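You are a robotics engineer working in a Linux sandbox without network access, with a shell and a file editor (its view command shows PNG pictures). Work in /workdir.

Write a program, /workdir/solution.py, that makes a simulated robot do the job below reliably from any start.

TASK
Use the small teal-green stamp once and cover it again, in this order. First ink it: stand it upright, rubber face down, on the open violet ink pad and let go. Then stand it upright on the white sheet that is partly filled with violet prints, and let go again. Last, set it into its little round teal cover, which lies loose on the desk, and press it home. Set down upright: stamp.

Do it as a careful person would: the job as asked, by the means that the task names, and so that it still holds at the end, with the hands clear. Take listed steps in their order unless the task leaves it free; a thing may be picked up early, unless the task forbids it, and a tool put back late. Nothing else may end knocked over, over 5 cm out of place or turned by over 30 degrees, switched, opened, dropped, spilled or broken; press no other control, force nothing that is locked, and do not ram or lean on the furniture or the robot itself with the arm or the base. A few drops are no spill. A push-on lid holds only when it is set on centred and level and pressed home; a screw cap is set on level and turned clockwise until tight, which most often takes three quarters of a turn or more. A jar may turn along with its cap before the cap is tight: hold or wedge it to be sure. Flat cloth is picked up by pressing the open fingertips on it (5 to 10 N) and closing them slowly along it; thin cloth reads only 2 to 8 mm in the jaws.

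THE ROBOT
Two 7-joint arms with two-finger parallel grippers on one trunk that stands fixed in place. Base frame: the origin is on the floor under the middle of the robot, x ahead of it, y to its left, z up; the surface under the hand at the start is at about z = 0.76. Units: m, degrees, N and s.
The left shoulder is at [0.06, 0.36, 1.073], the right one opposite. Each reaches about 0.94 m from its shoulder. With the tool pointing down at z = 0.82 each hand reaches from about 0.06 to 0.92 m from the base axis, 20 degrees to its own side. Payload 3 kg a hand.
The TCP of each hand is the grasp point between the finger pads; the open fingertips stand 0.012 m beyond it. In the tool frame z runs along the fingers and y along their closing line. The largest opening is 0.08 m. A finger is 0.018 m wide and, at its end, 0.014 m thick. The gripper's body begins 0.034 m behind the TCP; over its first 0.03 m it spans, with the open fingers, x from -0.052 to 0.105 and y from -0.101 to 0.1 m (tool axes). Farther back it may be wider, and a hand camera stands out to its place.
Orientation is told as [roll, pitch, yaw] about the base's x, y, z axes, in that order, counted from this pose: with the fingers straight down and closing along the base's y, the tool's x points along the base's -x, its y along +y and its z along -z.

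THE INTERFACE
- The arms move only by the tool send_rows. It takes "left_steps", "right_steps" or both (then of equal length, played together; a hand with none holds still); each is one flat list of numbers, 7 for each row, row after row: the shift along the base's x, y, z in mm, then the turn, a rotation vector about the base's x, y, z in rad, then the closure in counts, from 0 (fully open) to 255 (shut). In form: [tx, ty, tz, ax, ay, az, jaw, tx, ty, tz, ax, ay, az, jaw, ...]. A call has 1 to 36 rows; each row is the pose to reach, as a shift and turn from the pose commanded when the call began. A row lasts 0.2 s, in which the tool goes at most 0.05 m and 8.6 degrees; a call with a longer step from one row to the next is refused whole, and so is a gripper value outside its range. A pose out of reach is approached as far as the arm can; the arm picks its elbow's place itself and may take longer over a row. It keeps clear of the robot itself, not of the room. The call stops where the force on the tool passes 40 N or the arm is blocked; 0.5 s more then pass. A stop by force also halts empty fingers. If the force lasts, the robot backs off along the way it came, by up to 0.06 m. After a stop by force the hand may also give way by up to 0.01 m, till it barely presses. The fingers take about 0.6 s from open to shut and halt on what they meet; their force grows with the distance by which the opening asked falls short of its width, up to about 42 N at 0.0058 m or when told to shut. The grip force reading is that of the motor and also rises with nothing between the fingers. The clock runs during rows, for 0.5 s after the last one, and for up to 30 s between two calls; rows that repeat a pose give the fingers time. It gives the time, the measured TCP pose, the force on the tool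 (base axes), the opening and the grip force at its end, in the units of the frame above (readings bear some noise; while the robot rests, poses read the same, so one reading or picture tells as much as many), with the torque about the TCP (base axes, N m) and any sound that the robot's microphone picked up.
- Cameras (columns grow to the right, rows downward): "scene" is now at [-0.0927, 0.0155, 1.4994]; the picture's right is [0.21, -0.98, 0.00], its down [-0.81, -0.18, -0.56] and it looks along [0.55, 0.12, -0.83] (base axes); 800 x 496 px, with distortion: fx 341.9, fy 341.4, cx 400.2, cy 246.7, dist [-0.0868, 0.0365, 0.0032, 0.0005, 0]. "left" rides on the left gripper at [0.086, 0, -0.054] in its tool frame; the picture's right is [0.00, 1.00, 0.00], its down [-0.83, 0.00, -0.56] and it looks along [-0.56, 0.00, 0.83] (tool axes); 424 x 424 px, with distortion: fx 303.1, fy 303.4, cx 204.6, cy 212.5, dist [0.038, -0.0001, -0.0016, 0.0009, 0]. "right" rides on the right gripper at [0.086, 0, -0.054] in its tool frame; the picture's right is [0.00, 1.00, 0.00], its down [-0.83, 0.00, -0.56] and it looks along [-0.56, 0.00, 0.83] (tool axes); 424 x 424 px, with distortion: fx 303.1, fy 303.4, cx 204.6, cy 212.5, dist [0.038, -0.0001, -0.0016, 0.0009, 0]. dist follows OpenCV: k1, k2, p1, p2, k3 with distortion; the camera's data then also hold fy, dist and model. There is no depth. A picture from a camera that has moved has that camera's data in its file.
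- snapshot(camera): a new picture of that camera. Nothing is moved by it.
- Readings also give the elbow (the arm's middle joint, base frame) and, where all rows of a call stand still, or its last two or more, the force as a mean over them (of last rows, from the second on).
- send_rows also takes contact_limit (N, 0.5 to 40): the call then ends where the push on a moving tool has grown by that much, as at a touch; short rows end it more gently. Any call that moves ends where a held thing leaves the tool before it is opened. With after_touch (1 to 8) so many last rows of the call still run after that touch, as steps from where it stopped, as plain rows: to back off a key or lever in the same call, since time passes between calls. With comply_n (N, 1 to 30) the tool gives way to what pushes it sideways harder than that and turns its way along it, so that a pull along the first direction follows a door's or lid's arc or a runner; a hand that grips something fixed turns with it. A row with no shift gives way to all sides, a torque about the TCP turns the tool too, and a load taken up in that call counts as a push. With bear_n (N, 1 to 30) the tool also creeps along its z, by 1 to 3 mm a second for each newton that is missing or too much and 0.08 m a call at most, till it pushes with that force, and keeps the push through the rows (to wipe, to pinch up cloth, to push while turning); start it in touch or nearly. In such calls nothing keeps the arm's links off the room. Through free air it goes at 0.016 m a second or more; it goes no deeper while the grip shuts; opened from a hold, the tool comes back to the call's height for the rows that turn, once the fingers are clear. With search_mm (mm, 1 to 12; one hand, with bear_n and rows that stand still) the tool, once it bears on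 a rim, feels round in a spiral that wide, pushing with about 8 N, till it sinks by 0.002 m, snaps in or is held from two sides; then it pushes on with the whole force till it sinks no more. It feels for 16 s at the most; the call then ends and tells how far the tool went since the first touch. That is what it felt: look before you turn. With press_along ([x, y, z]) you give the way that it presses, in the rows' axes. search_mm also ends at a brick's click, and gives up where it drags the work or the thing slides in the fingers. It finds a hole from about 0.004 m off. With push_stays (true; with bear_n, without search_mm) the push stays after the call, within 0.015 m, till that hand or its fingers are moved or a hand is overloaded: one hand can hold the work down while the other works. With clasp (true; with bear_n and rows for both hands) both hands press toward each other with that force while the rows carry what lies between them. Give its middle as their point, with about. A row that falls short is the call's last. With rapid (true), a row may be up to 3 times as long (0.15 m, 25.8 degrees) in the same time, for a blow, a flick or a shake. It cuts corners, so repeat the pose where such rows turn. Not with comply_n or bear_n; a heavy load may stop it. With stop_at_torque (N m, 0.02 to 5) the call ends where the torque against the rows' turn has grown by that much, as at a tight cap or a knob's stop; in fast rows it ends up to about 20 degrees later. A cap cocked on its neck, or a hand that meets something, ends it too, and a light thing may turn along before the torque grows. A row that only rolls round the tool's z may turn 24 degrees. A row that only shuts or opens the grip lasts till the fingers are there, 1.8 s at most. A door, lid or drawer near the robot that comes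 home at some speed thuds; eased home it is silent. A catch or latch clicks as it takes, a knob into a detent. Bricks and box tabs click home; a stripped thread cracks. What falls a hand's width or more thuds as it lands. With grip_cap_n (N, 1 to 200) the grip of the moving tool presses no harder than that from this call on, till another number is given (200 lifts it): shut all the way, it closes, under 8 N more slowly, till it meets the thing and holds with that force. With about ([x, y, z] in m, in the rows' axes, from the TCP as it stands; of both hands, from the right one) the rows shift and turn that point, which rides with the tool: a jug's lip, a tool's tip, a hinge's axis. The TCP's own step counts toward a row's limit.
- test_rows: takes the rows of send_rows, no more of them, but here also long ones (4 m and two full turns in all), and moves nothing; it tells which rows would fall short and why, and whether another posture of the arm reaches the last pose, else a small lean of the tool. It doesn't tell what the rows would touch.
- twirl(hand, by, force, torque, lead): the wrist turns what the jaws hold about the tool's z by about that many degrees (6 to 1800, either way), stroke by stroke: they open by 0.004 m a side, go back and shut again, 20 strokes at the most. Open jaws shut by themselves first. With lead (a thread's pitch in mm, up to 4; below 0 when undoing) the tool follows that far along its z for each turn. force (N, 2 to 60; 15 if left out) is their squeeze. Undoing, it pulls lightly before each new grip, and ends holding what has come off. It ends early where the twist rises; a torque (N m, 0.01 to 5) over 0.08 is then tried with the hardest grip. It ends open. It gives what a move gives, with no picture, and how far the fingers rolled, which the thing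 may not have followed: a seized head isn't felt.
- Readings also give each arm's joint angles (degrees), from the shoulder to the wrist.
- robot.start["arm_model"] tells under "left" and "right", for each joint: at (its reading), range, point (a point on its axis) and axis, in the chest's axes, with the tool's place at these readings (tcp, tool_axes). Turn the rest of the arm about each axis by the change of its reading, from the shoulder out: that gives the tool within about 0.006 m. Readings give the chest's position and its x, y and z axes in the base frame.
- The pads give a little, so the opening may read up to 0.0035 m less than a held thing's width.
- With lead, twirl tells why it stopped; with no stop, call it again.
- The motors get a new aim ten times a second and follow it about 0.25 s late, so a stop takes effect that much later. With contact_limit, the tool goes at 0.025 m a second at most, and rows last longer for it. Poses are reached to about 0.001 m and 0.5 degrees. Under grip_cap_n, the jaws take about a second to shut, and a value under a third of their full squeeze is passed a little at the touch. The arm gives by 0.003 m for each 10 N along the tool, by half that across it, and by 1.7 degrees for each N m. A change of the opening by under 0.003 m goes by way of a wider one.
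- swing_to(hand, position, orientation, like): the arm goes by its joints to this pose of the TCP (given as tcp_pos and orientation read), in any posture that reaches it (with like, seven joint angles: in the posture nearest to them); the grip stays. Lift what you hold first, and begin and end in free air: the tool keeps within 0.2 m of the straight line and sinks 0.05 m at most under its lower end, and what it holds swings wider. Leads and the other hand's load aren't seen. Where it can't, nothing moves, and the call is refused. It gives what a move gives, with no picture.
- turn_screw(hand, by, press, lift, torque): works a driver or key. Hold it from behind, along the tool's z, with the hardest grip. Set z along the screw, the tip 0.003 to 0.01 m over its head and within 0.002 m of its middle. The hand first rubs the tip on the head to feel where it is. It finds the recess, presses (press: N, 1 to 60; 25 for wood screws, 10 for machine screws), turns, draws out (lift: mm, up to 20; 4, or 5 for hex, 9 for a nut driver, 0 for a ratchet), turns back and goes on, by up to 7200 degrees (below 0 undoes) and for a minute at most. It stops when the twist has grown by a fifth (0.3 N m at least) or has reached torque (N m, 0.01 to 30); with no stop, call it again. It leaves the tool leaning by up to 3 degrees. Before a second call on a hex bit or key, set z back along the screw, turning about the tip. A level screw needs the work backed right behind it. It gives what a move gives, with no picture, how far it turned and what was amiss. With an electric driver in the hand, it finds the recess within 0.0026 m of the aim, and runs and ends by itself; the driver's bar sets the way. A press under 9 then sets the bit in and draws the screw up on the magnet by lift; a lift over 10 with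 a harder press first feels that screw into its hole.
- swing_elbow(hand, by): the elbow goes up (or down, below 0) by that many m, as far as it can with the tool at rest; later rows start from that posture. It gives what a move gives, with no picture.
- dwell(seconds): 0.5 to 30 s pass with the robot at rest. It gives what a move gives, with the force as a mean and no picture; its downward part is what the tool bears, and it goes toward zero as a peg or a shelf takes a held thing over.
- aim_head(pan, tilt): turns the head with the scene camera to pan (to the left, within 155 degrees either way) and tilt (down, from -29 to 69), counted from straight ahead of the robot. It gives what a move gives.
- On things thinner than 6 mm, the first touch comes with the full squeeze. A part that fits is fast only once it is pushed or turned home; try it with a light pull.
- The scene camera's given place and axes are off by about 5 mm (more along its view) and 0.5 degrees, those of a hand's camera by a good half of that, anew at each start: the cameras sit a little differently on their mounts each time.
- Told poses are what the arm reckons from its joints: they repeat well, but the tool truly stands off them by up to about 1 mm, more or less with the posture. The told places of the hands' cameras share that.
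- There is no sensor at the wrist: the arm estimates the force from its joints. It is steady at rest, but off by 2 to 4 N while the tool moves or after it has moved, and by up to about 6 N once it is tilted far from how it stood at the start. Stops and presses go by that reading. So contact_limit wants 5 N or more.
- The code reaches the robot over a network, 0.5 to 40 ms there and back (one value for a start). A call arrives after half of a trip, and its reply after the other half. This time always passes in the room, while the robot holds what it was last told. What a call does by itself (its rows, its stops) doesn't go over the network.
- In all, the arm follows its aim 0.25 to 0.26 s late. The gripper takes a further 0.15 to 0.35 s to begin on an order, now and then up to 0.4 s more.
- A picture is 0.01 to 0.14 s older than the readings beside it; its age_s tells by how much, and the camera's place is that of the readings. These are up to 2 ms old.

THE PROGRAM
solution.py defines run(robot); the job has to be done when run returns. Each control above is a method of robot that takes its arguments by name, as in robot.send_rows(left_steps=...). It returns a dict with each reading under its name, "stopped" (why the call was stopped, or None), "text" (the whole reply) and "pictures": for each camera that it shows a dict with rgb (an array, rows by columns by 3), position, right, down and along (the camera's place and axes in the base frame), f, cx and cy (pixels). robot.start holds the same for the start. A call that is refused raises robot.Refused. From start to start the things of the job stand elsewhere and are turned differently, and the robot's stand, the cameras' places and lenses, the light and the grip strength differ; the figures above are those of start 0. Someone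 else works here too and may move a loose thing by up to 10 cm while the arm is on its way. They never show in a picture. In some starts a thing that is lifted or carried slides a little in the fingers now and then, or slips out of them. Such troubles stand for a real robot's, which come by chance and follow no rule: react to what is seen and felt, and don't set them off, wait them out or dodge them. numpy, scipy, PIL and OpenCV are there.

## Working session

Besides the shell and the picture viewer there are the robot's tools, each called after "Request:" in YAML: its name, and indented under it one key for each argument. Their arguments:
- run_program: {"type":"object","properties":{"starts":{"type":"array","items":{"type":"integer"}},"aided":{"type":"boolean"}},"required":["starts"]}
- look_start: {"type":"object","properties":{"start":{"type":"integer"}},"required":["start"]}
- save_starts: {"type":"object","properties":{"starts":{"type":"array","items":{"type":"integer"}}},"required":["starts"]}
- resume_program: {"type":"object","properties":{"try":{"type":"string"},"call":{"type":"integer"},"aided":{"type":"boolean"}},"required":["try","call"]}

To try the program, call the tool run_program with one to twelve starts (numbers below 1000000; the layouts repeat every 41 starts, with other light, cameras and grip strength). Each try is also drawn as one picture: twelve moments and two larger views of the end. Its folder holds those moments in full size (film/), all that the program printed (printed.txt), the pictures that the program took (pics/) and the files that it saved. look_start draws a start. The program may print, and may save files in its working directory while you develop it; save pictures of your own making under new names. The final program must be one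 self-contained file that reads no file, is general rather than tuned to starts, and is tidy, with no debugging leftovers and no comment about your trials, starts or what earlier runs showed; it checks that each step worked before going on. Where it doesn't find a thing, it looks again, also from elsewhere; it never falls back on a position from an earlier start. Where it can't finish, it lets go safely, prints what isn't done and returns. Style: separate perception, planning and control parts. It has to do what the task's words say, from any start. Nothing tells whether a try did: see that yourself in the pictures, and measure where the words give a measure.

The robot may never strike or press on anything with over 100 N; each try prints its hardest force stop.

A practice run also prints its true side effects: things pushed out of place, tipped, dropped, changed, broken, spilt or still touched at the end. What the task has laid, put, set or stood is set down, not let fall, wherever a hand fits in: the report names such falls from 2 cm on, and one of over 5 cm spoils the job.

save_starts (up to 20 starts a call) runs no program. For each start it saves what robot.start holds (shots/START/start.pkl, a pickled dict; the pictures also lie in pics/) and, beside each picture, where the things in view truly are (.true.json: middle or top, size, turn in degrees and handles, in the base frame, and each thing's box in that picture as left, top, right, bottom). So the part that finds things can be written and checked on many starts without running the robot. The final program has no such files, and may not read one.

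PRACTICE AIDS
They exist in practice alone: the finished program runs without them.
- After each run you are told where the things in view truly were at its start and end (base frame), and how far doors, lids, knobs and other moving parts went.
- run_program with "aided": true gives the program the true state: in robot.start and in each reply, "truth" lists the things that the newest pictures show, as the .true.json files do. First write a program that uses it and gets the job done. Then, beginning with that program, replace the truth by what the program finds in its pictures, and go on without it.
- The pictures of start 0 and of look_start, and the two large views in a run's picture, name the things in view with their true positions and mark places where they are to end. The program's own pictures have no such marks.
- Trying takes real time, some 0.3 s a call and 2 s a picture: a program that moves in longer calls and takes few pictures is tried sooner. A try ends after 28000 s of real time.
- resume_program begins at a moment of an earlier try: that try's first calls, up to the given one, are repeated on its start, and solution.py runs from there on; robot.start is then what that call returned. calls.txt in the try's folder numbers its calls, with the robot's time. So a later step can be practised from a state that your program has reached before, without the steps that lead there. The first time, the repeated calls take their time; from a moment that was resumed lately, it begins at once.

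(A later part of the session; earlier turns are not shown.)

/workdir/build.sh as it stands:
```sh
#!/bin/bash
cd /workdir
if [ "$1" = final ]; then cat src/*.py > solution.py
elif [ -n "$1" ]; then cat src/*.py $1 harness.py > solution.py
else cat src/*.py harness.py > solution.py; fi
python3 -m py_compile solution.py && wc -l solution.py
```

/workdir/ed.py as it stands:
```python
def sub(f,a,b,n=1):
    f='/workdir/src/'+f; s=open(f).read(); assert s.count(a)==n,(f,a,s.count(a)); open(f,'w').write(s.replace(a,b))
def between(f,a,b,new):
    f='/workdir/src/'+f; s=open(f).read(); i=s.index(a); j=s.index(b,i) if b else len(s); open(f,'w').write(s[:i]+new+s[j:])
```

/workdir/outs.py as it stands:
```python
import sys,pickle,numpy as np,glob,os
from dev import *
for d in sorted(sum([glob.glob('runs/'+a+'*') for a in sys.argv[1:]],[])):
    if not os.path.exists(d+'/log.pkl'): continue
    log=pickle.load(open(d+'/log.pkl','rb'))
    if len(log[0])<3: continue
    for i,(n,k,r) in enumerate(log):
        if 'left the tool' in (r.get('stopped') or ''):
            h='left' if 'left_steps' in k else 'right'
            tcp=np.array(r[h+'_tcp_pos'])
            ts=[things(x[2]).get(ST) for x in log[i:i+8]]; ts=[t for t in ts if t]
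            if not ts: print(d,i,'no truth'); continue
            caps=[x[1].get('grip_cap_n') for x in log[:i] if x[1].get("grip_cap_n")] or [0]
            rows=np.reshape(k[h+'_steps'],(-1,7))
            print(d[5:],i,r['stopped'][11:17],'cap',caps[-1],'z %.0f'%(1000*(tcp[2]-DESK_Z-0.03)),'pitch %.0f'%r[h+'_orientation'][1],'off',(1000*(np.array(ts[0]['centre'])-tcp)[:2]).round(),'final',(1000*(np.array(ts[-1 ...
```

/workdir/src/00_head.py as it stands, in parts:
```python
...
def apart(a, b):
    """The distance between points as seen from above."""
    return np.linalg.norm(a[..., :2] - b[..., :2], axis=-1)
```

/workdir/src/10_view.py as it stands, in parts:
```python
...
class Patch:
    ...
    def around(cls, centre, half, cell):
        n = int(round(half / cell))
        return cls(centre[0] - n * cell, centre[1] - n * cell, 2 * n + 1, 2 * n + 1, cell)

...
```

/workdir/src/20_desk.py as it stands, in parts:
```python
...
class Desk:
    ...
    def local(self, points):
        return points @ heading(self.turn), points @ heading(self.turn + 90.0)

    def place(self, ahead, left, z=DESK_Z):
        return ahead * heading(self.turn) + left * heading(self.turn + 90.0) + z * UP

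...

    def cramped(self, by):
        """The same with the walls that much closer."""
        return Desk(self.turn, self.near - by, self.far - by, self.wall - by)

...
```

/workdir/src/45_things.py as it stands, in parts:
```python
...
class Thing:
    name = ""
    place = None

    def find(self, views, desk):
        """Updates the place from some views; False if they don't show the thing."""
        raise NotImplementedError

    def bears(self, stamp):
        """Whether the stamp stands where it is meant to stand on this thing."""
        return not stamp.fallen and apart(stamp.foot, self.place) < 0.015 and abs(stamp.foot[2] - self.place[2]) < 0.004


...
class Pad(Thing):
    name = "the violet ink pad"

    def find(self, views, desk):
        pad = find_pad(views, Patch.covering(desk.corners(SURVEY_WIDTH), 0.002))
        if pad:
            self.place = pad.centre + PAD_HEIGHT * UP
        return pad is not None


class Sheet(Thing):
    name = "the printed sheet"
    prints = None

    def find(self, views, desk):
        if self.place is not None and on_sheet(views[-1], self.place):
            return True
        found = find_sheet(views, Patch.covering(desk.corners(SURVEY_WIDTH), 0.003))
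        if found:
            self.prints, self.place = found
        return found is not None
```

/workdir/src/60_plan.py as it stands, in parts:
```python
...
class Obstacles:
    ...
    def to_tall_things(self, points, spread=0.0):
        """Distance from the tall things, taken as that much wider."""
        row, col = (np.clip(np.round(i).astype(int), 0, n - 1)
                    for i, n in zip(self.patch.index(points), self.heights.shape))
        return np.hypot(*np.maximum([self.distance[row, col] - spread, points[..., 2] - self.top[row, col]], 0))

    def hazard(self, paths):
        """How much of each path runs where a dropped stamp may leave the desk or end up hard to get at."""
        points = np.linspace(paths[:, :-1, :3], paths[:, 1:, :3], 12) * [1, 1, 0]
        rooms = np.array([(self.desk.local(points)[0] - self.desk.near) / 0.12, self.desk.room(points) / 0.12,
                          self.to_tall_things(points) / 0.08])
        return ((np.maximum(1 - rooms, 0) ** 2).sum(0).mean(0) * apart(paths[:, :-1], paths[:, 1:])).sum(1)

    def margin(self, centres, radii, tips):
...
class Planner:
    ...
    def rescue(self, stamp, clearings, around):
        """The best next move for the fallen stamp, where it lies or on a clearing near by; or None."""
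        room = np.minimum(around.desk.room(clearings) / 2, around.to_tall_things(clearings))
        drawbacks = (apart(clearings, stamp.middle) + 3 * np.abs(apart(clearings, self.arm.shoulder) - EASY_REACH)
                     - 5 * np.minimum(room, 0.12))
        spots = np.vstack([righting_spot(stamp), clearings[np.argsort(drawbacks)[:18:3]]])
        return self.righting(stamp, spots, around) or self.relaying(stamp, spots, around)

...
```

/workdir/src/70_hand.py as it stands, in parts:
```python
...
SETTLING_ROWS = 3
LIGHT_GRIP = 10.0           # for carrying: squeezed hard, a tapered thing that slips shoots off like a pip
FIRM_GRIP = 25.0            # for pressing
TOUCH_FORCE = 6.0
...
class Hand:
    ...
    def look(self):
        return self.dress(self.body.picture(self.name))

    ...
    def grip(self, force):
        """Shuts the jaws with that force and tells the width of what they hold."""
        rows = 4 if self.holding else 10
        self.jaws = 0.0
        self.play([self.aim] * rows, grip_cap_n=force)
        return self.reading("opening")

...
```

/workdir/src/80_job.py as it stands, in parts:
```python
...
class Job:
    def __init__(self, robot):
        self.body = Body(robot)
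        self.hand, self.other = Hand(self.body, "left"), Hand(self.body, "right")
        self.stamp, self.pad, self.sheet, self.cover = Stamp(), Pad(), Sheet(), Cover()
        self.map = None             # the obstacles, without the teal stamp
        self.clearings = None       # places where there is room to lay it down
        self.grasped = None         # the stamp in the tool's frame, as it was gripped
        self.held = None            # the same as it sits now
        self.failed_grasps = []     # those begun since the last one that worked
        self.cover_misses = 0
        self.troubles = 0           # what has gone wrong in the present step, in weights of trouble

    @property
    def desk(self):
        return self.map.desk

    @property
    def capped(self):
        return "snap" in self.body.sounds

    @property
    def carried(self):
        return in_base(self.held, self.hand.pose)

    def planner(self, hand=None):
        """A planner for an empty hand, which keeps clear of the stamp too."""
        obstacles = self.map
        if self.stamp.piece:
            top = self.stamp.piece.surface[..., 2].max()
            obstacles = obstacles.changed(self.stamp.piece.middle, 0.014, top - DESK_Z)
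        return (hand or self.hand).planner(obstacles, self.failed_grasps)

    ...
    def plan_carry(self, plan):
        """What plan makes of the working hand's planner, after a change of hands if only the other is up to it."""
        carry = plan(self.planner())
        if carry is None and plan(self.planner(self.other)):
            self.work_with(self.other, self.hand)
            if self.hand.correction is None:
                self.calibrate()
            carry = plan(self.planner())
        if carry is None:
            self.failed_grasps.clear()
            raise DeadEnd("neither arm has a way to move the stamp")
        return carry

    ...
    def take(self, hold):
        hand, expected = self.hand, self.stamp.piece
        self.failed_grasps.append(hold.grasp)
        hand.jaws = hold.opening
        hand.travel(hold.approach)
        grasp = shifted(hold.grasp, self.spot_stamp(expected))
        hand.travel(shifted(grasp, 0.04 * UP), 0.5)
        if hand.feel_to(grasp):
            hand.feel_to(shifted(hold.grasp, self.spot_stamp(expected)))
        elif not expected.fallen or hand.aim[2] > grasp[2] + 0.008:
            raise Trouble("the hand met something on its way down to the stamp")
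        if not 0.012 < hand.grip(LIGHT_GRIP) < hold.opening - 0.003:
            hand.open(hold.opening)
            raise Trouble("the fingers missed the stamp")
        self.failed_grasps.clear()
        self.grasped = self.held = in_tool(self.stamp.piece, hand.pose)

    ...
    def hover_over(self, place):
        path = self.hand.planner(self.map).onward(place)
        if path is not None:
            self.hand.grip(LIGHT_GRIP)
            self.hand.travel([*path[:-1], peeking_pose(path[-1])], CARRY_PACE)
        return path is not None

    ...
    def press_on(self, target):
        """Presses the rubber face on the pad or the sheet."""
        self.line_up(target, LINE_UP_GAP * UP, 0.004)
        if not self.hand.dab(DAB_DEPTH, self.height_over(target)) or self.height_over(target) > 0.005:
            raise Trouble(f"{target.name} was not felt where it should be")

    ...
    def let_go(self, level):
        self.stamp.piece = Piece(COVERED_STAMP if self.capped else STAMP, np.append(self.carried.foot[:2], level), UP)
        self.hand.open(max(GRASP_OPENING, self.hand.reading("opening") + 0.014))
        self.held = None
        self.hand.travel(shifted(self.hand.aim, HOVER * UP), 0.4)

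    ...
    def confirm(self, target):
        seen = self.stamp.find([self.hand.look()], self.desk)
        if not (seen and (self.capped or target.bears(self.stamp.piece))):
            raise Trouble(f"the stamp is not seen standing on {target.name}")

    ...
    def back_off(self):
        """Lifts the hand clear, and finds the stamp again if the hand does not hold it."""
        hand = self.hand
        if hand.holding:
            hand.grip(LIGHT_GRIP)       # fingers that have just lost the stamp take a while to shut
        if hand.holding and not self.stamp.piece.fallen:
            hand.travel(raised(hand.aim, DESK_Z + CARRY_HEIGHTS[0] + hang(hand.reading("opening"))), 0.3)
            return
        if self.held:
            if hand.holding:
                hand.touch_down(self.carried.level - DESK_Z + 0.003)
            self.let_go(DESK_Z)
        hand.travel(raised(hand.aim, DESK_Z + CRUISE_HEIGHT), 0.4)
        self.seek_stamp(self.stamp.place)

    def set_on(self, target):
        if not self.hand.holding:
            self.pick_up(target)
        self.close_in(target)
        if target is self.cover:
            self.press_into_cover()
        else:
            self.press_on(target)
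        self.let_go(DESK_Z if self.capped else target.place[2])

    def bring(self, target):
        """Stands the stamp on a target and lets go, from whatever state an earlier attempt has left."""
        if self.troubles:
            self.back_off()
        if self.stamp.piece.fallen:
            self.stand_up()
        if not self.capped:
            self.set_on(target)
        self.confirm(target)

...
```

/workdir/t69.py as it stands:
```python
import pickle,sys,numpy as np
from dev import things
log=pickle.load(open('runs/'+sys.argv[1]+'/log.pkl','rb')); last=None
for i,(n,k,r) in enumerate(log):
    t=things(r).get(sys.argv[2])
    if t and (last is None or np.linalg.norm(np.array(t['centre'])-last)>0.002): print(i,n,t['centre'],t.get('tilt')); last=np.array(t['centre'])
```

```bash
cd /workdir && cat > e6.py <<'E'
from ed import *
sub('70_hand.py','''LIGHT_GRIP = 10.0           # for carrying: squeezed hard, a tapered thing that slips shoots off like a pip
''','''GENTLE_GRIP = 5.0           # for a tapered thing on its side: squeezed hard, it shoots off like a pip if it slips
LIGHT_GRIP = 10.0           # for carrying it upright
''')
sub('80_job.py','''        self.failed_grasps = [] ''','''        self.left_on = None         # the target on which it was pressed and let go, till it is taken again
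        self.failed_grasps = [] ''')
sub('80_job.py','''    def planner(self, hand=None):''','''    @property
    def carrying_grip(self):
        return GENTLE_GRIP if self.stamp.piece.fallen else LIGHT_GRIP

    def stands_on(self, target):
        """Whether the stamp, as last seen, is still where it was set on the target."""
        stamp = self.stamp.piece
        return not stamp.fallen and (self.capped or (self.left_on is target and target.bears(stamp)))

    def planner(self, hand=None):''')
sub('80_job.py','hand.grip(LIGHT_GRIP) < hold.opening','hand.grip(self.carrying_grip) < hold.opening')
sub('80_job.py','''        self.failed_grasps.clear()
        self.grasped = self.held''','''        self.failed_grasps.clear()
        self.left_on = None
        self.grasped = self.held''')
sub('80_job.py','''            self.hand.grip(LIGHT_GRIP)
''','''            self.hand.grip(self.carrying_grip)
''')
sub('80_job.py','''            hand.grip(LIGHT_GRIP)       # fingers''','''            hand.grip(self.carrying_grip)       # fingers''')
sub('80_job.py','''        seen = self.stamp.find([self.hand.look()], self.desk)
        if not (seen and (self.capped or target.bears(self.stamp.piece))):
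''','''        if not (self.stamp.find([self.hand.look()], self.desk) and self.stands_on(target)):
''')
sub('80_job.py','''            self.press_on(target)
        self.let_go(''','''            self.press_on(target)
        self.left_on = target
        self.let_go(''')
sub('80_job.py','''        if self.troubles:
            self.back_off()
''','''        if self.troubles:
            self.back_off()
            if self.stands_on(target) and not self.hand.holding:
                return
''')
sub('45_things.py','''    place = None

    def find(self, views, desk):
        """Updates''','''    place = None
    leeway = 0.0            # how far from its place the stamp is still well on it

    def find(self, views, desk):
        """Updates''')
sub('45_things.py','''        """Whether the stamp stands where it is meant to stand on this thing."""
        return not stamp.fallen and apart(stamp.foot, self.place) < 0.015 and abs(stamp.foot[2] - self.place[2]) < 0.004
''','''        """Whether the stamp's foot is on this thing."""
        return apart(stamp.foot, self.place) < self.leeway and abs(stamp.foot[2] - self.place[2]) < 0.004
''')
sub('45_things.py','''    name = "the violet ink pad"
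''','''    name = "the violet ink pad"
    leeway = 0.018
''')
sub('45_things.py','''    name = "the printed sheet"
''','''    name = "the printed sheet"
    leeway = 0.03
''')
# hazard in turning and clearings
sub('60_plan.py','''        points = np.linspace(paths[:, :-1, :3], paths[:, 1:, :3], 12) * [1, 1, 0]
        rooms = np.array([(self.desk.local(points)[0] - self.desk.near) / 0.12, self.desk.room(points) / 0.12,
                          self.to_tall_things(points) / 0.08])
        return ((np.maximum(1 - rooms, 0) ** 2).sum(0).mean(0) * apart(paths[:, :-1], paths[:, 1:])).sum(1)
''','''        points = np.linspace(paths[:, :-1, :3], paths[:, 1:, :3], 12) * [1, 1, 0]
        rooms = np.array([self.desk.to_near_edge(points) / 0.12, self.desk.room(points) / 0.12,
                          self.to_tall_things(points) / 0.08])
        return ((np.maximum(1 - rooms, 0) ** 2).sum(0).mean(0) * apart(paths[:, :-1], paths[:, 1:])).sum(1)
''')
sub('20_desk.py','''    def cramped(self, by):''','''    def to_near_edge(self, points):
        return self.local(points)[0] - self.near

    def cramped(self, by):''')
sub('60_plan.py','''        room = np.minimum(around.desk.room(clearings) / 2, around.to_tall_things(clearings))
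''','''        desk = around.desk
        room = np.min([desk.room(clearings) / 2, desk.to_near_edge(clearings) / 1.2, around.to_tall_things(clearings)], 0)
''')
E
python3 e6.py; awk 'length>120' src/*.py; grep -n "def rescue" -A12 src/60_plan.py; cat t50.py | head -50
```

```text
        room = np.min([desk.room(clearings) / 2, desk.to_near_edge(clearings) / 1.2, around.to_tall_things(clearings)], 0)
323:    def rescue(self, stamp, clearings, around):
324-        """The best next move for the fallen stamp, where it lies or on a clearing near by; or None."""
325-        desk = around.desk
326-        room = np.min([desk.room(clearings) / 2, desk.to_near_edge(clearings) / 1.2, around.to_tall_things(clearings)], 0)
327-        drawbacks = (apart(clearings, stamp.middle) + 3 * np.abs(apart(clearings, self.arm.shoulder) - EASY_REACH)
328-                     - 5 * np.minimum(room, 0.12))
329-        spots = np.vstack([righting_spot(stamp), clearings[np.argsort(drawbacks)[:18:3]]])
330-        return self.righting(stamp, spots, around) or self.relaying(stamp, spots, around)
331-
332-    def onward(self, goal):
333-        """The path that takes the lifted stamp to over a goal, or None."""
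334-        turns = shifted(self.pose, goal + self.hang * UP - self.pose[:3])
335-        for turn in (0.0, 30.0, 60.0, 100.0, 150.0):
import glob,pickle,sys,numpy as np
ST,CO,PA,SH='teal smile stamp','cover of the teal stamp','violet ink pad','half stamped sheet'
def things(r):
    t=r.get('truth') or []
    return {x['name']:x for x in (t['things'] if isinstance(t,dict) else t)}
for d in sorted(glob.glob('runs/03[3-6]*')):
    log=pickle.load(open(d+'/log.pkl','rb')); T={}; last={}; ev=[]
    for i,(n,k,r) in enumerate(log):
        new=things(r); T.update(new)
        if 'left_opening' in r: last=r
        if n=='snapshot' and ST in new and min(last['left_opening'],last['right_opening'])>0.03:
            s=np.array(new[ST]['centre']); tilt=new[ST]['tilt']
            if tilt>3: continue
            dp=np.linalg.norm((s-T[PA]['centre'])[:2]); ds=np.linalg.norm((s-T[SH]['centre'])[:2])
            if dp<0.05 and s[2]>0.788: e='pad%.0f'%(1000*dp)
            elif ds<0.1: e='sheet%.0f'%(1000*ds)
            else: continue
            if not ev or ev[-1][:3]!=e[:3]: ev.append(e)
    print(d[5:],' '.join(ev),end=' | ')
```

```bash
cd /workdir && python3 - <<'E'
from ed import *
sub('60_plan.py','''        desk = around.desk
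        room = np.min([desk.room(clearings) / 2, desk.to_near_edge(clearings) / 1.2, around.to_tall_things(clearings)], 0)
''','''        room = np.min([around.desk.room(clearings) / 2, around.desk.to_near_edge(clearings) / 1.2,
                       around.to_tall_things(clearings)], 0)
''')
E
cat res.py; grep -ln "rescue" t*.py; cat t47.py | head -40
```

```text
# ---- practice only: go on from a resumed moment ----
import pickle as _pk
_FROM = '/workdir/runs/038_start107'
_run0 = run
def run(robot):
    now = robot.start; saved = _pk.load(open(_FROM + '/log.pkl', 'rb'))[0][2]
    for c, p in saved['pictures'].items(): p['rgb'] = cv2.imread(f'{_FROM}/pics/000_{c}.png')[..., ::-1].copy()
    robot.start = saved; init = Job.__init__
    def begin(self, r):
        init(self, r); self.map = Obstacles(self.first_sight_of_desk()); self.body.readings = now
        for h in (self.hand, self.other): h.aim = h.pose
    Job.__init__ = begin
    _run0(robot)
t21.py
t56.py
from dev import *
import sys
d='runs/'+sys.argv[1]
S=[s for s in calibrated(d) if s[0]=='left']
log=runlog(d); idx=[i for i,(n,k,r) in enumerate(log) if n=='snapshot']
by=dict(zip(idx,S)); ims=[]; ims2=[]
for c in map(int,sys.argv[2:]):
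    _,v,T,r,_=by[c]; true=Piece(STAMP,np.array(T[ST]['centre'])-UP*0.02005,UP)
    o=r['left_orientation']; pose=make_poses(r['left_tcp_pos'],o[2],o[1],o[0]); g=Piece(STAMP,pose[:3]-0.03*UP,UP)
    tool=tool_axes(pose); shifts = np.diag([0.0002, 0.002, 0.005]) @ tool.T
    leans = np.array([0.08 * tool[:, 1], 0.007 * np.cross(tool[:, 1], g.axis)])
    fits=[fit_outline(v, replace(g, foot=g.foot + s * tool[:, 2]), shifts, leans, 0.003) for s in (0.0, 0.003, 0.007, 0.011, 0.015, 0.019)]
    print(c,'true slide %.1f'%(1000*(g.foot-true.foot)[2]),T[ST]['tilt'],r['left_opening'],[(round(1000*(g.foot-f.foot)[2],1),round(float(f.support),2)) for f in fits])
    ims.append(label(draw(v,[true],260),str(c))); sg=teal_signals(v,STAMP)
    ims2.append(draw(replace(v,rgb=np.dstack([sg[...,0]*2+90,sg[...,1]*1.5+50,sg[...,2]*150+40])),[true],260))
save('a',tile(ims+ims2,len(ims)))
```

```bash
cd /workdir && sed -i "s#runs/038_start107#runs/046_start60#" res.py && ./build.sh res.py
```

```text
2068 solution.py
```

Request:
resume_program:
  try: "046_start60"
  call: 91
  aided: true

```text
start 60: the program ran to its end; ended at 672 s after 244 calls; force stops 0; side effects: none; picture: runs/047_start60/film.png
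truly, at the start (base frame, m): teal smile stamp middle [0.729, 0.234, 0.78], turned 178.0 degrees; violet ink pad middle [0.604, 0.3, 0.766], turned -24.0 degrees; half stamped sheet middle [0.673, -0.091, 0.76], its own corners [[0.513, -0.005, 0.76], [0.539, -0.214, 0.76], [0.834, -0.177, 0.76], [0.808, 0.031, 0.761]], 100% lying open; cover of the teal stamp middle [0.887, 0.224, 0.763], turned 39.0 degrees; lid of the violet ink pad middle [0.75, 0.3, 0.766], turned -90.0 degrees; pink wink stamp middle [0.688, 0.035, 0.782], turned -50.0 degrees; cream heart stamp middle [0.721, 0.041, 0.782], turned -100.0 degrees; cover of the pink stamp middle [0.688, 0.035, 0.763], turned -50.0 degrees; cover of the cream stamp middle [0.721, 0.041, 0.763], turned -100.0 degrees
truly, at the end (base frame, m): teal smile stamp middle [0.887, 0.224, 0.782], turned 75.0 degrees; violet ink pad middle [0.604, 0.3, 0.766], turned -24.0 degrees; half stamped sheet middle [0.629, -0.105, 0.76], its own corners [[0.463, -0.032, 0.759], [0.505, -0.237, 0.76], [0.796, -0.178, 0.76], [0.754, 0.028, 0.761]], 100% lying open; cover of the teal stamp middle [0.887, 0.224, 0.763], turned 39.0 degrees; lid of the red ink pad middle [0.59, -0.63, 0.77], turned -86.0 degrees; red ink pad middle [0.59, -0.628, 0.766], turned -86.0 degrees; cream heart stamp middle [0.667, 0.225, 0.782], turned 178.0 degrees; lid of the green ink pad middle [0.585, -0.75, 0.77], turned -93.0 degrees; green ink pad middle [0.585, -0.748, 0.766], turned -93.0 degrees
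50 Trying to ink the stamp: the stamp does not stand yet.
61 Trying to ink the stamp: the hand met something on its way down to the stamp.
71 Trying to ink the stamp: the hand met something on its way down to the stamp.
88 Trying to ink the stamp: the stamp does not stand yet.
131 Trying to stamp the sheet: the left arm was stopped in row 20 (left hand): the held thing left the tool; the commanded pose is now the measured one.
164 Trying to stamp the sheet: the left arm was stopped in row 11 (left hand): the held thing left the tool; the commanded pose is now the measured one.
184 Trying to stamp the sheet: the left arm was stopped in row 10 (left hand): the held thing left the tool; the commanded pose is now the measured one.
244 calls, pictures 71, cpu 44
```

```bash
cd /workdir && python3 t69.py 047_start60 'cream heart stamp'; python3 t69.py 046_start60 'cream heart stamp'; python3 outs.py 047; grep -v "lost False" runs/047_start60/debug.txt | cut -c1-150 | head -60
```

```text
0 start [0.721, 0.041, 0.782] 0
45 send_rows [0.707, 0.071, 0.782] 0
46 send_rows [0.659, 0.197, 0.782] 0
47 send_rows [0.655, 0.209, 0.782] 0
48 send_rows [0.655, 0.212, 0.782] 0
61 send_rows [0.657, 0.212, 0.782] 1
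104 send_rows [0.667, 0.225, 0.782] 0
0 start [0.721, 0.041, 0.782] 0
047_start60 131 row 20 cap 10.0 z 30 pitch -0 off [ 13. 113.] final [ 13. 113.] z 11 tilt 101
047_start60 164 row 11 cap 10.0 z 32 pitch 0 off [-37.  82.] final [-37.  82.] z 11 tilt 101
047_start60 184 row 10 cap 5.0 z 26 pitch 52 off [-30.  18.] final [-30.  18.] z 11 tilt 101
   13 find sheet True [ 549.8 -159.8  760. ]
   21 calibrate [-0.1  1.4 -0.   4.6  3.3  5.3]
   21 find pad True [604.8 301.2 772. ]
   21 find cover True [886.7 225.1 762. ] sup 1.00 err [-0.3  1.1 -0.1] true tilt 0
   21 find stamp False
   33 find lost True [798.9 -26.1 773.1] tilt 92 level 0 err [1.1 1.5 1.3] true tilt 101
   37 find lost True [797.3 -26.1 773.4] tilt 95 level 0 err [0.2 1.8 0.6] true tilt 101
Done: look over the desk.
   37 plan_carry left pitch -18>-15 yaw -18>-135 z 0.798 cost 121
   39 find stamp True [797.3 -26.1 773.4] tilt 95 sup 0.00 err [0.2 1.8 0.6] true tilt 101
   42 find stamp True [797.3 -26.1 773.4] tilt 95 sup 0.00 err [0.2 1.8 0.6] true tilt 101
Trying to ink the stamp: the stamp does not stand yet.
   57 find lost True [666.1 186.3 774.2] tilt 101 level 0 err [ 0.5  1.3 -0.5] true tilt 101
   57 plan_carry left pitch -22>58 yaw -14>-44 z 0.796 cost 143
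   59 find stamp True [666.1 186.3 774.2] tilt 101 sup 0.00 err [ 0.5  1.3 -0.5] true tilt 101
   [61 send_rows] stopped in row 5 (left hand): the force on the tool changed by as much as was asked; the c
Trying to ink the stamp: the hand met something on its way down to the stamp.
   66 find lost True [665.8 185.8 774.2] tilt 101 level 0 err [ 1.1  0.7 -0.5] true tilt 101
   66 plan_carry left pitch 41>-36 yaw 165>75 z 0.796 cost 177
   69 find stamp True [665.8 185.8 774.2] tilt 101 sup 0.00 err [ 1.1  0.7 -0.5] true tilt 101
   [71 send_rows] stopped in row 6 (left hand): the force on the tool changed by as much as was asked; the c
Trying to ink the stamp: the hand met something on its way down to the stamp.
   77 find lost True [665.9 185.6 774.2] tilt 101 level 0 err [ 1.3  0.7 -0.5] true tilt 101
   77 plan_carry left pitch 0>0 yaw 44>43 z 0.796 cost 45
   79 find stamp True [665.9 185.6 774.2] tilt 101 sup 0.00 err [ 1.3  0.7 -0.5] true tilt 101
   82 find stamp True [665.9 185.6 774.2] tilt 101 sup 0.00 err [ 1.3  0.7 -0.5] true tilt 101
Trying to ink the stamp: the stamp does not stand yet.
   93 find lost True [643.3 186.4 774.2] tilt 101 level 0 err [ 0.9  1.  -0.5] true tilt 101
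   93 plan_carry left pitch -22>58 yaw -16>-31 z 0.796 cost 144
   95 find stamp True [643.3 186.4 774.2] tilt 101 sup 0.00 err [ 0.9  1.  -0.5] true tilt 101
   98 find stamp True [643.3 186.4 774.2] tilt 101 sup 0.00 err [ 0.9  1.  -0.5] true tilt 101
   [103 send_rows] stopped in row 8 (left hand): the force on the tool changed by as much as was asked; the c
  106 find stamp True [626.9 191.2 760. ] tilt 0 sup 0.97 err [ 0.9  1.2 -0.4] true tilt 0
  106 plan_carry left pitch 0>0 yaw -30>-30 z 0.821 cost 12
  108 find stamp True [626.5 191.2 760. ] tilt 0 sup 1.00 err [ 0.5  1.2 -0.4] true tilt 0
  111 find stamp True [626.6 191.  760. ] tilt 0 sup 0.98 err [ 0.6  1.  -0.4] true tilt 0
  115 look_holding foot [ 0.8  0.4 29.2] axis [-1.1 -0.6] sup 1.00 open 19.2 z 32.1 tilt 1.3 err [-0.1  1.2 -0.3] true tilt 1
  115 find pad True [602.8 301.2 772. ]
  118 look_holding foot [ 0.6  0.4 29.3] axis [-1.1 -0.6] sup 1.00 open 18.7 z 17.1 tilt 1.3 err [-0.8  0.7 -0.3] true tilt 1
  120 dab True z 42.5 F [-4.8, 1.4, 14.0]
  123 find stamp True [603.  300.9 772. ] tilt 0 sup 1.00 err [-0.   0.9 -0.4] true tilt 0
Done: ink the stamp.
  123 plan_carry left pitch 0>0 yaw -30>-30 z 0.821 cost 23
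  125 find stamp True [603.2 300.6 772. ] tilt 0 sup 0.98 err [ 0.2  0.6 -0.4] true tilt 0
  128 find stamp True [603.6 300.3 772. ] tilt 0 sup 0.94 err [ 0.6  0.3 -0.4] true tilt 0
   [131 send_rows] stopped in row 20 (left hand): the held thing left the tool; the commanded pose is now the
Trying to stamp the sheet: the left arm was stopped in row 20 (left hand): the held thing left the tool; the commanded pose is now the measured one.
  138 find lost True [621.2 162.6 774.2] tilt 101 level 0 err [ 3.   2.6 -0.5] true tilt 101
  142 find lost True [619.  159.7 773.3] tilt 94 level 0 err [0.7 0.1 0.8] true tilt 101
  142 plan_carry left pitch -22>58 yaw -110>-110 z 0.799 cost 139
  145 find stamp True [619.  159.7 773.3] tilt 94 sup 0.00 err [0.7 0.1 0.8] true tilt 101
  148 find stamp True [619.  159.7 773.3] tilt 94 sup 0.00 err [0.7 0.1 0.8] true tilt 101
  156 find stamp True [647.4 167.  760. ] tilt 0 sup 1.00 err [ 0.4  1.  -0.4] true tilt 0
  156 plan_carry left pitch 0>0 yaw -120>-120 z 0.821 cost 28
  158 find stamp True [647.5 167.5 760. ] tilt 0 sup 0.92 err [ 0.5  1.5 -0.4] true tilt 0
  161 find stamp True [647.4 166.8 760. ] tilt 0 sup 0.85 err [ 0.4  0.8 -0.4] true tilt 0
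   [164 send_rows] stopped in row 11 (left hand): the held thing left the tool; the commanded pose is now the
Trying to stamp the sheet: the left arm was stopped in row 11 (left hand): the held thing left the tool; the commanded pose is now the measured one.
  171 find lost True [622.7 151.6 774.2] tilt 101 level 0 err [ 1.5  1.  -0.5] true tilt 101
  175 find lost True [623.4 151.5 774.2] tilt 101 level 0 err [ 2.1  0.7 -0.5] true tilt 101
```

View /workdir/runs/047_start60/film.png

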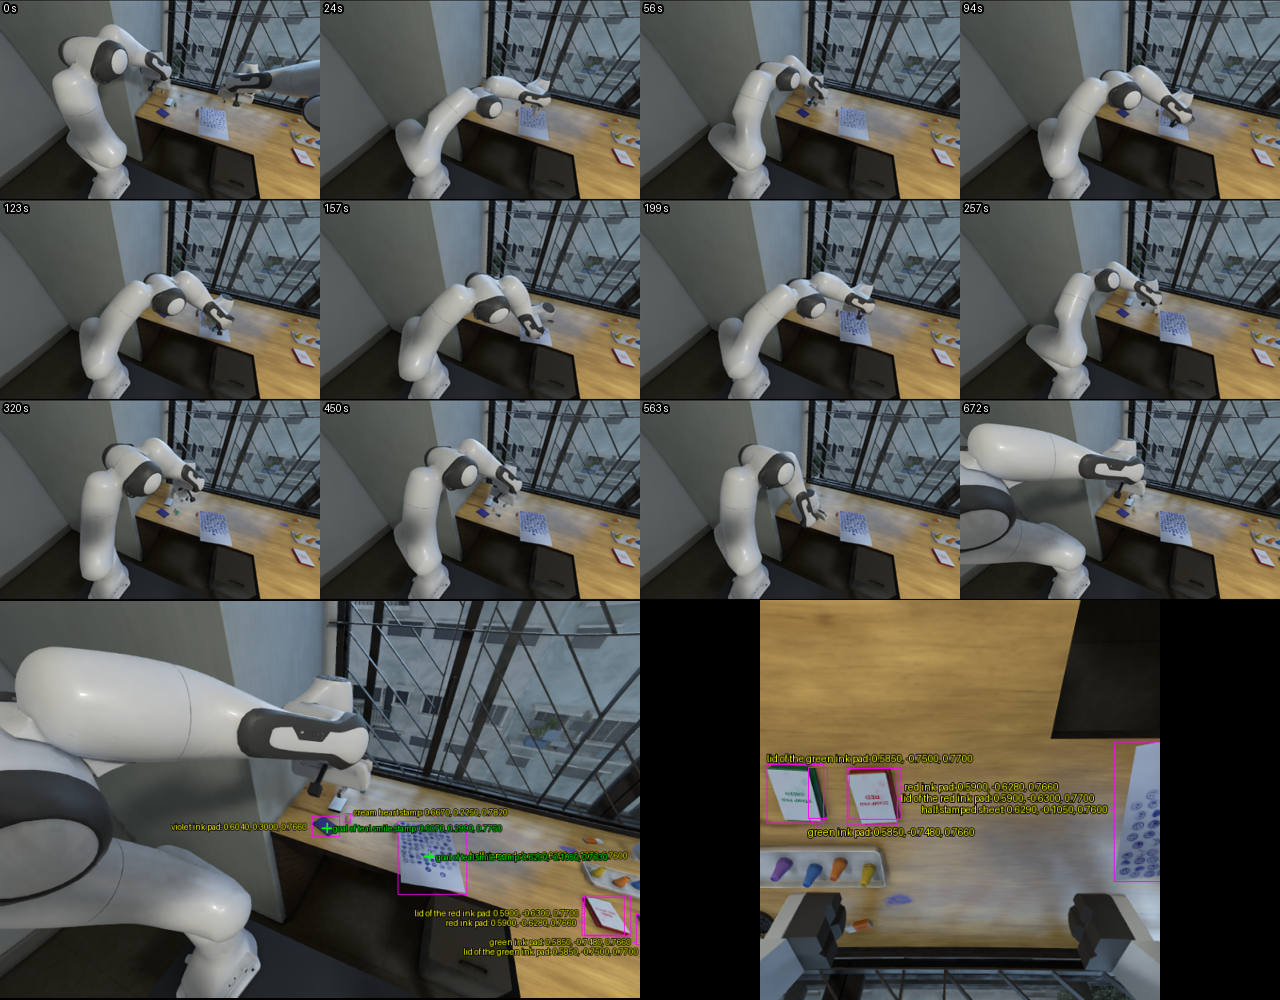

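```bash
cd /workdir && ls && wc -l src/*.py && cat build.sh && cat replay.py && ls runs/047_start60 && ls runs/047_start60/pics | head -80
```

```text
__pycache__
base.py
build.sh
casts.pkl
creep.py
creep2.py
crop.py
dev.py
e1.py
e2.py
e3.py
e4.py
e5.py
e6.py
ed.py
final_v1.py
final_v2.py
gaps.py
geo.py
harness.py
held.pkl
held2_0.pkl
held2_1.pkl
held3.pkl
kin.py
mk3.py
mk4.py
mk5.py
mk_held.py
mk_held2.py
mont.py
moves.py
o1.txt
o2.txt
o49_0.pkl
o49_1.pkl
onpad_0.pkl
onpad_1.pkl
outs.py
pics
plan_after.txt
plan_before.txt
replay.py
res.py
res2.py
runs
s107.pkl
sheet.py
shots
show.py
slides.py
slides2.py
solution.py
src
src_bak1
src_bak2
src_bak3
src_bak4
src_bak5
src_bak6
start0
summ.py
surveys.pkl
t1.py
t10.py
t11.py
t12.py
t13.py
t14.py
t15.py
t16.py
t17.py
t18.py
t19.py
t2.py
t20.py
t21.py
t22.py
t23.py
t24.py
t25.py
t26.py
t27.py
t28.py
t29.py
t3.py
t30.py
t31.py
t32.py
t33.py
t34.py
t35.py
t36.py
t37.py
t38.py
t39.py
t4.py
t40.py
t41.py
t42.py
t43.py
t44.py
t45.py
t46.py
t47.py
t48.py
t49.py
t5.py
t50.py
t51.py
t52.py
t53.py
t54.py
t55.py
t56.py
t57.py
t58.py
t59.py
t6.py
t60.py
t61.py
t62.py
t63.py
t64.py
t65.py
t66.py
t67.py
t68.py
t69.py
t7.py
t70.py
t71.py
t8.py
t9.py
tab.py
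track.py
v
   74 src/00_head.py
  151 src/10_view.py
  132 src/20_desk.py
   44 src/25_calib.py
  257 src/30_teal.py
   81 src/35_fallen.py
   91 src/40_flat.py
   91 src/45_things.py
  138 src/50_arm.py
  395 src/60_plan.py
  158 src/70_hand.py
  384 src/80_job.py
 1996 total
#!/bin/bash
cd /workdir
if [ "$1" = final ]; then cat src/*.py > solution.py
elif [ -n "$1" ]; then cat src/*.py $1 harness.py > solution.py
else cat src/*.py harness.py > solution.py; fi
python3 -m py_compile solution.py && wc -l solution.py
import dev
from dev import *
class Stop(BaseException): pass
class Replay:
    class Refused(Exception): pass
    def __init__(s,log,upto): s.log=log; s.i=0; s.upto=upto; s.start=log[0][2]
    def __getattr__(s,name):
        def call(**k):
            if s.i>=s.upto: raise Stop()
            s.i+=1; n,kk,r=s.log[s.i]; assert n==name,(s.i,n,name); return r
        return call
def replay(d,upto):
    """The job as it was when about to make call upto+1."""
    log=runlog('runs/'+d); jobs=[]; init=Job.__init__
    def grab(self,robot): init(self,robot); jobs.append(self)
    Job.__init__=grab; dev.print=lambda *a:None
    try: run(Replay(log,upto))
    except Stop: pass
    Job.__init__=init; del dev.print
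    T={}
    for x in log[:upto+1]: T.update(things(x[2]))
    return jobs[0],T
calls.txt
debug.txt
film
film.png
log.pkl
pics
printed.txt
solution.py
121_left.json
121_left.png
123_left.json
123_left.png
125_left.json
125_left.png
128_left.json
128_left.png
130_left.json
130_left.png
132_left.json
132_left.png
134_left.json
134_left.png
137_left.json
137_left.png
139_left.json
139_left.png
142_left.json
142_left.png
144_left.json
144_left.png
146_left.json
146_left.png
148_left.json
148_left.png
150_left.json
150_left.png
153_left.json
153_left.png
155_left.json
155_left.png
157_left.json
157_left.png
159_left.json
159_left.png
163_left.json
163_left.png
178_left.json
178_left.png
180_left.json
180_left.png
183_left.json
183_left.png
188_left.json
188_left.png
190_left.json
190_left.png
194_left.json
194_left.png
200_left.json
200_left.png
203_left.json
203_left.png
205_left.json
205_left.png
208_left.json
208_left.png
218_left.json
218_left.png
220_left.json
220_left.png
223_left.json
223_left.png
226_left.json
226_left.png
235_left.json
235_left.png
237_left.json
237_left.png
240_left.json
240_left.png
245_left.json
245_left.png
248_left.json
248_left.png
253_left.json
253_left.png
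255_left.json
255_left.png
```

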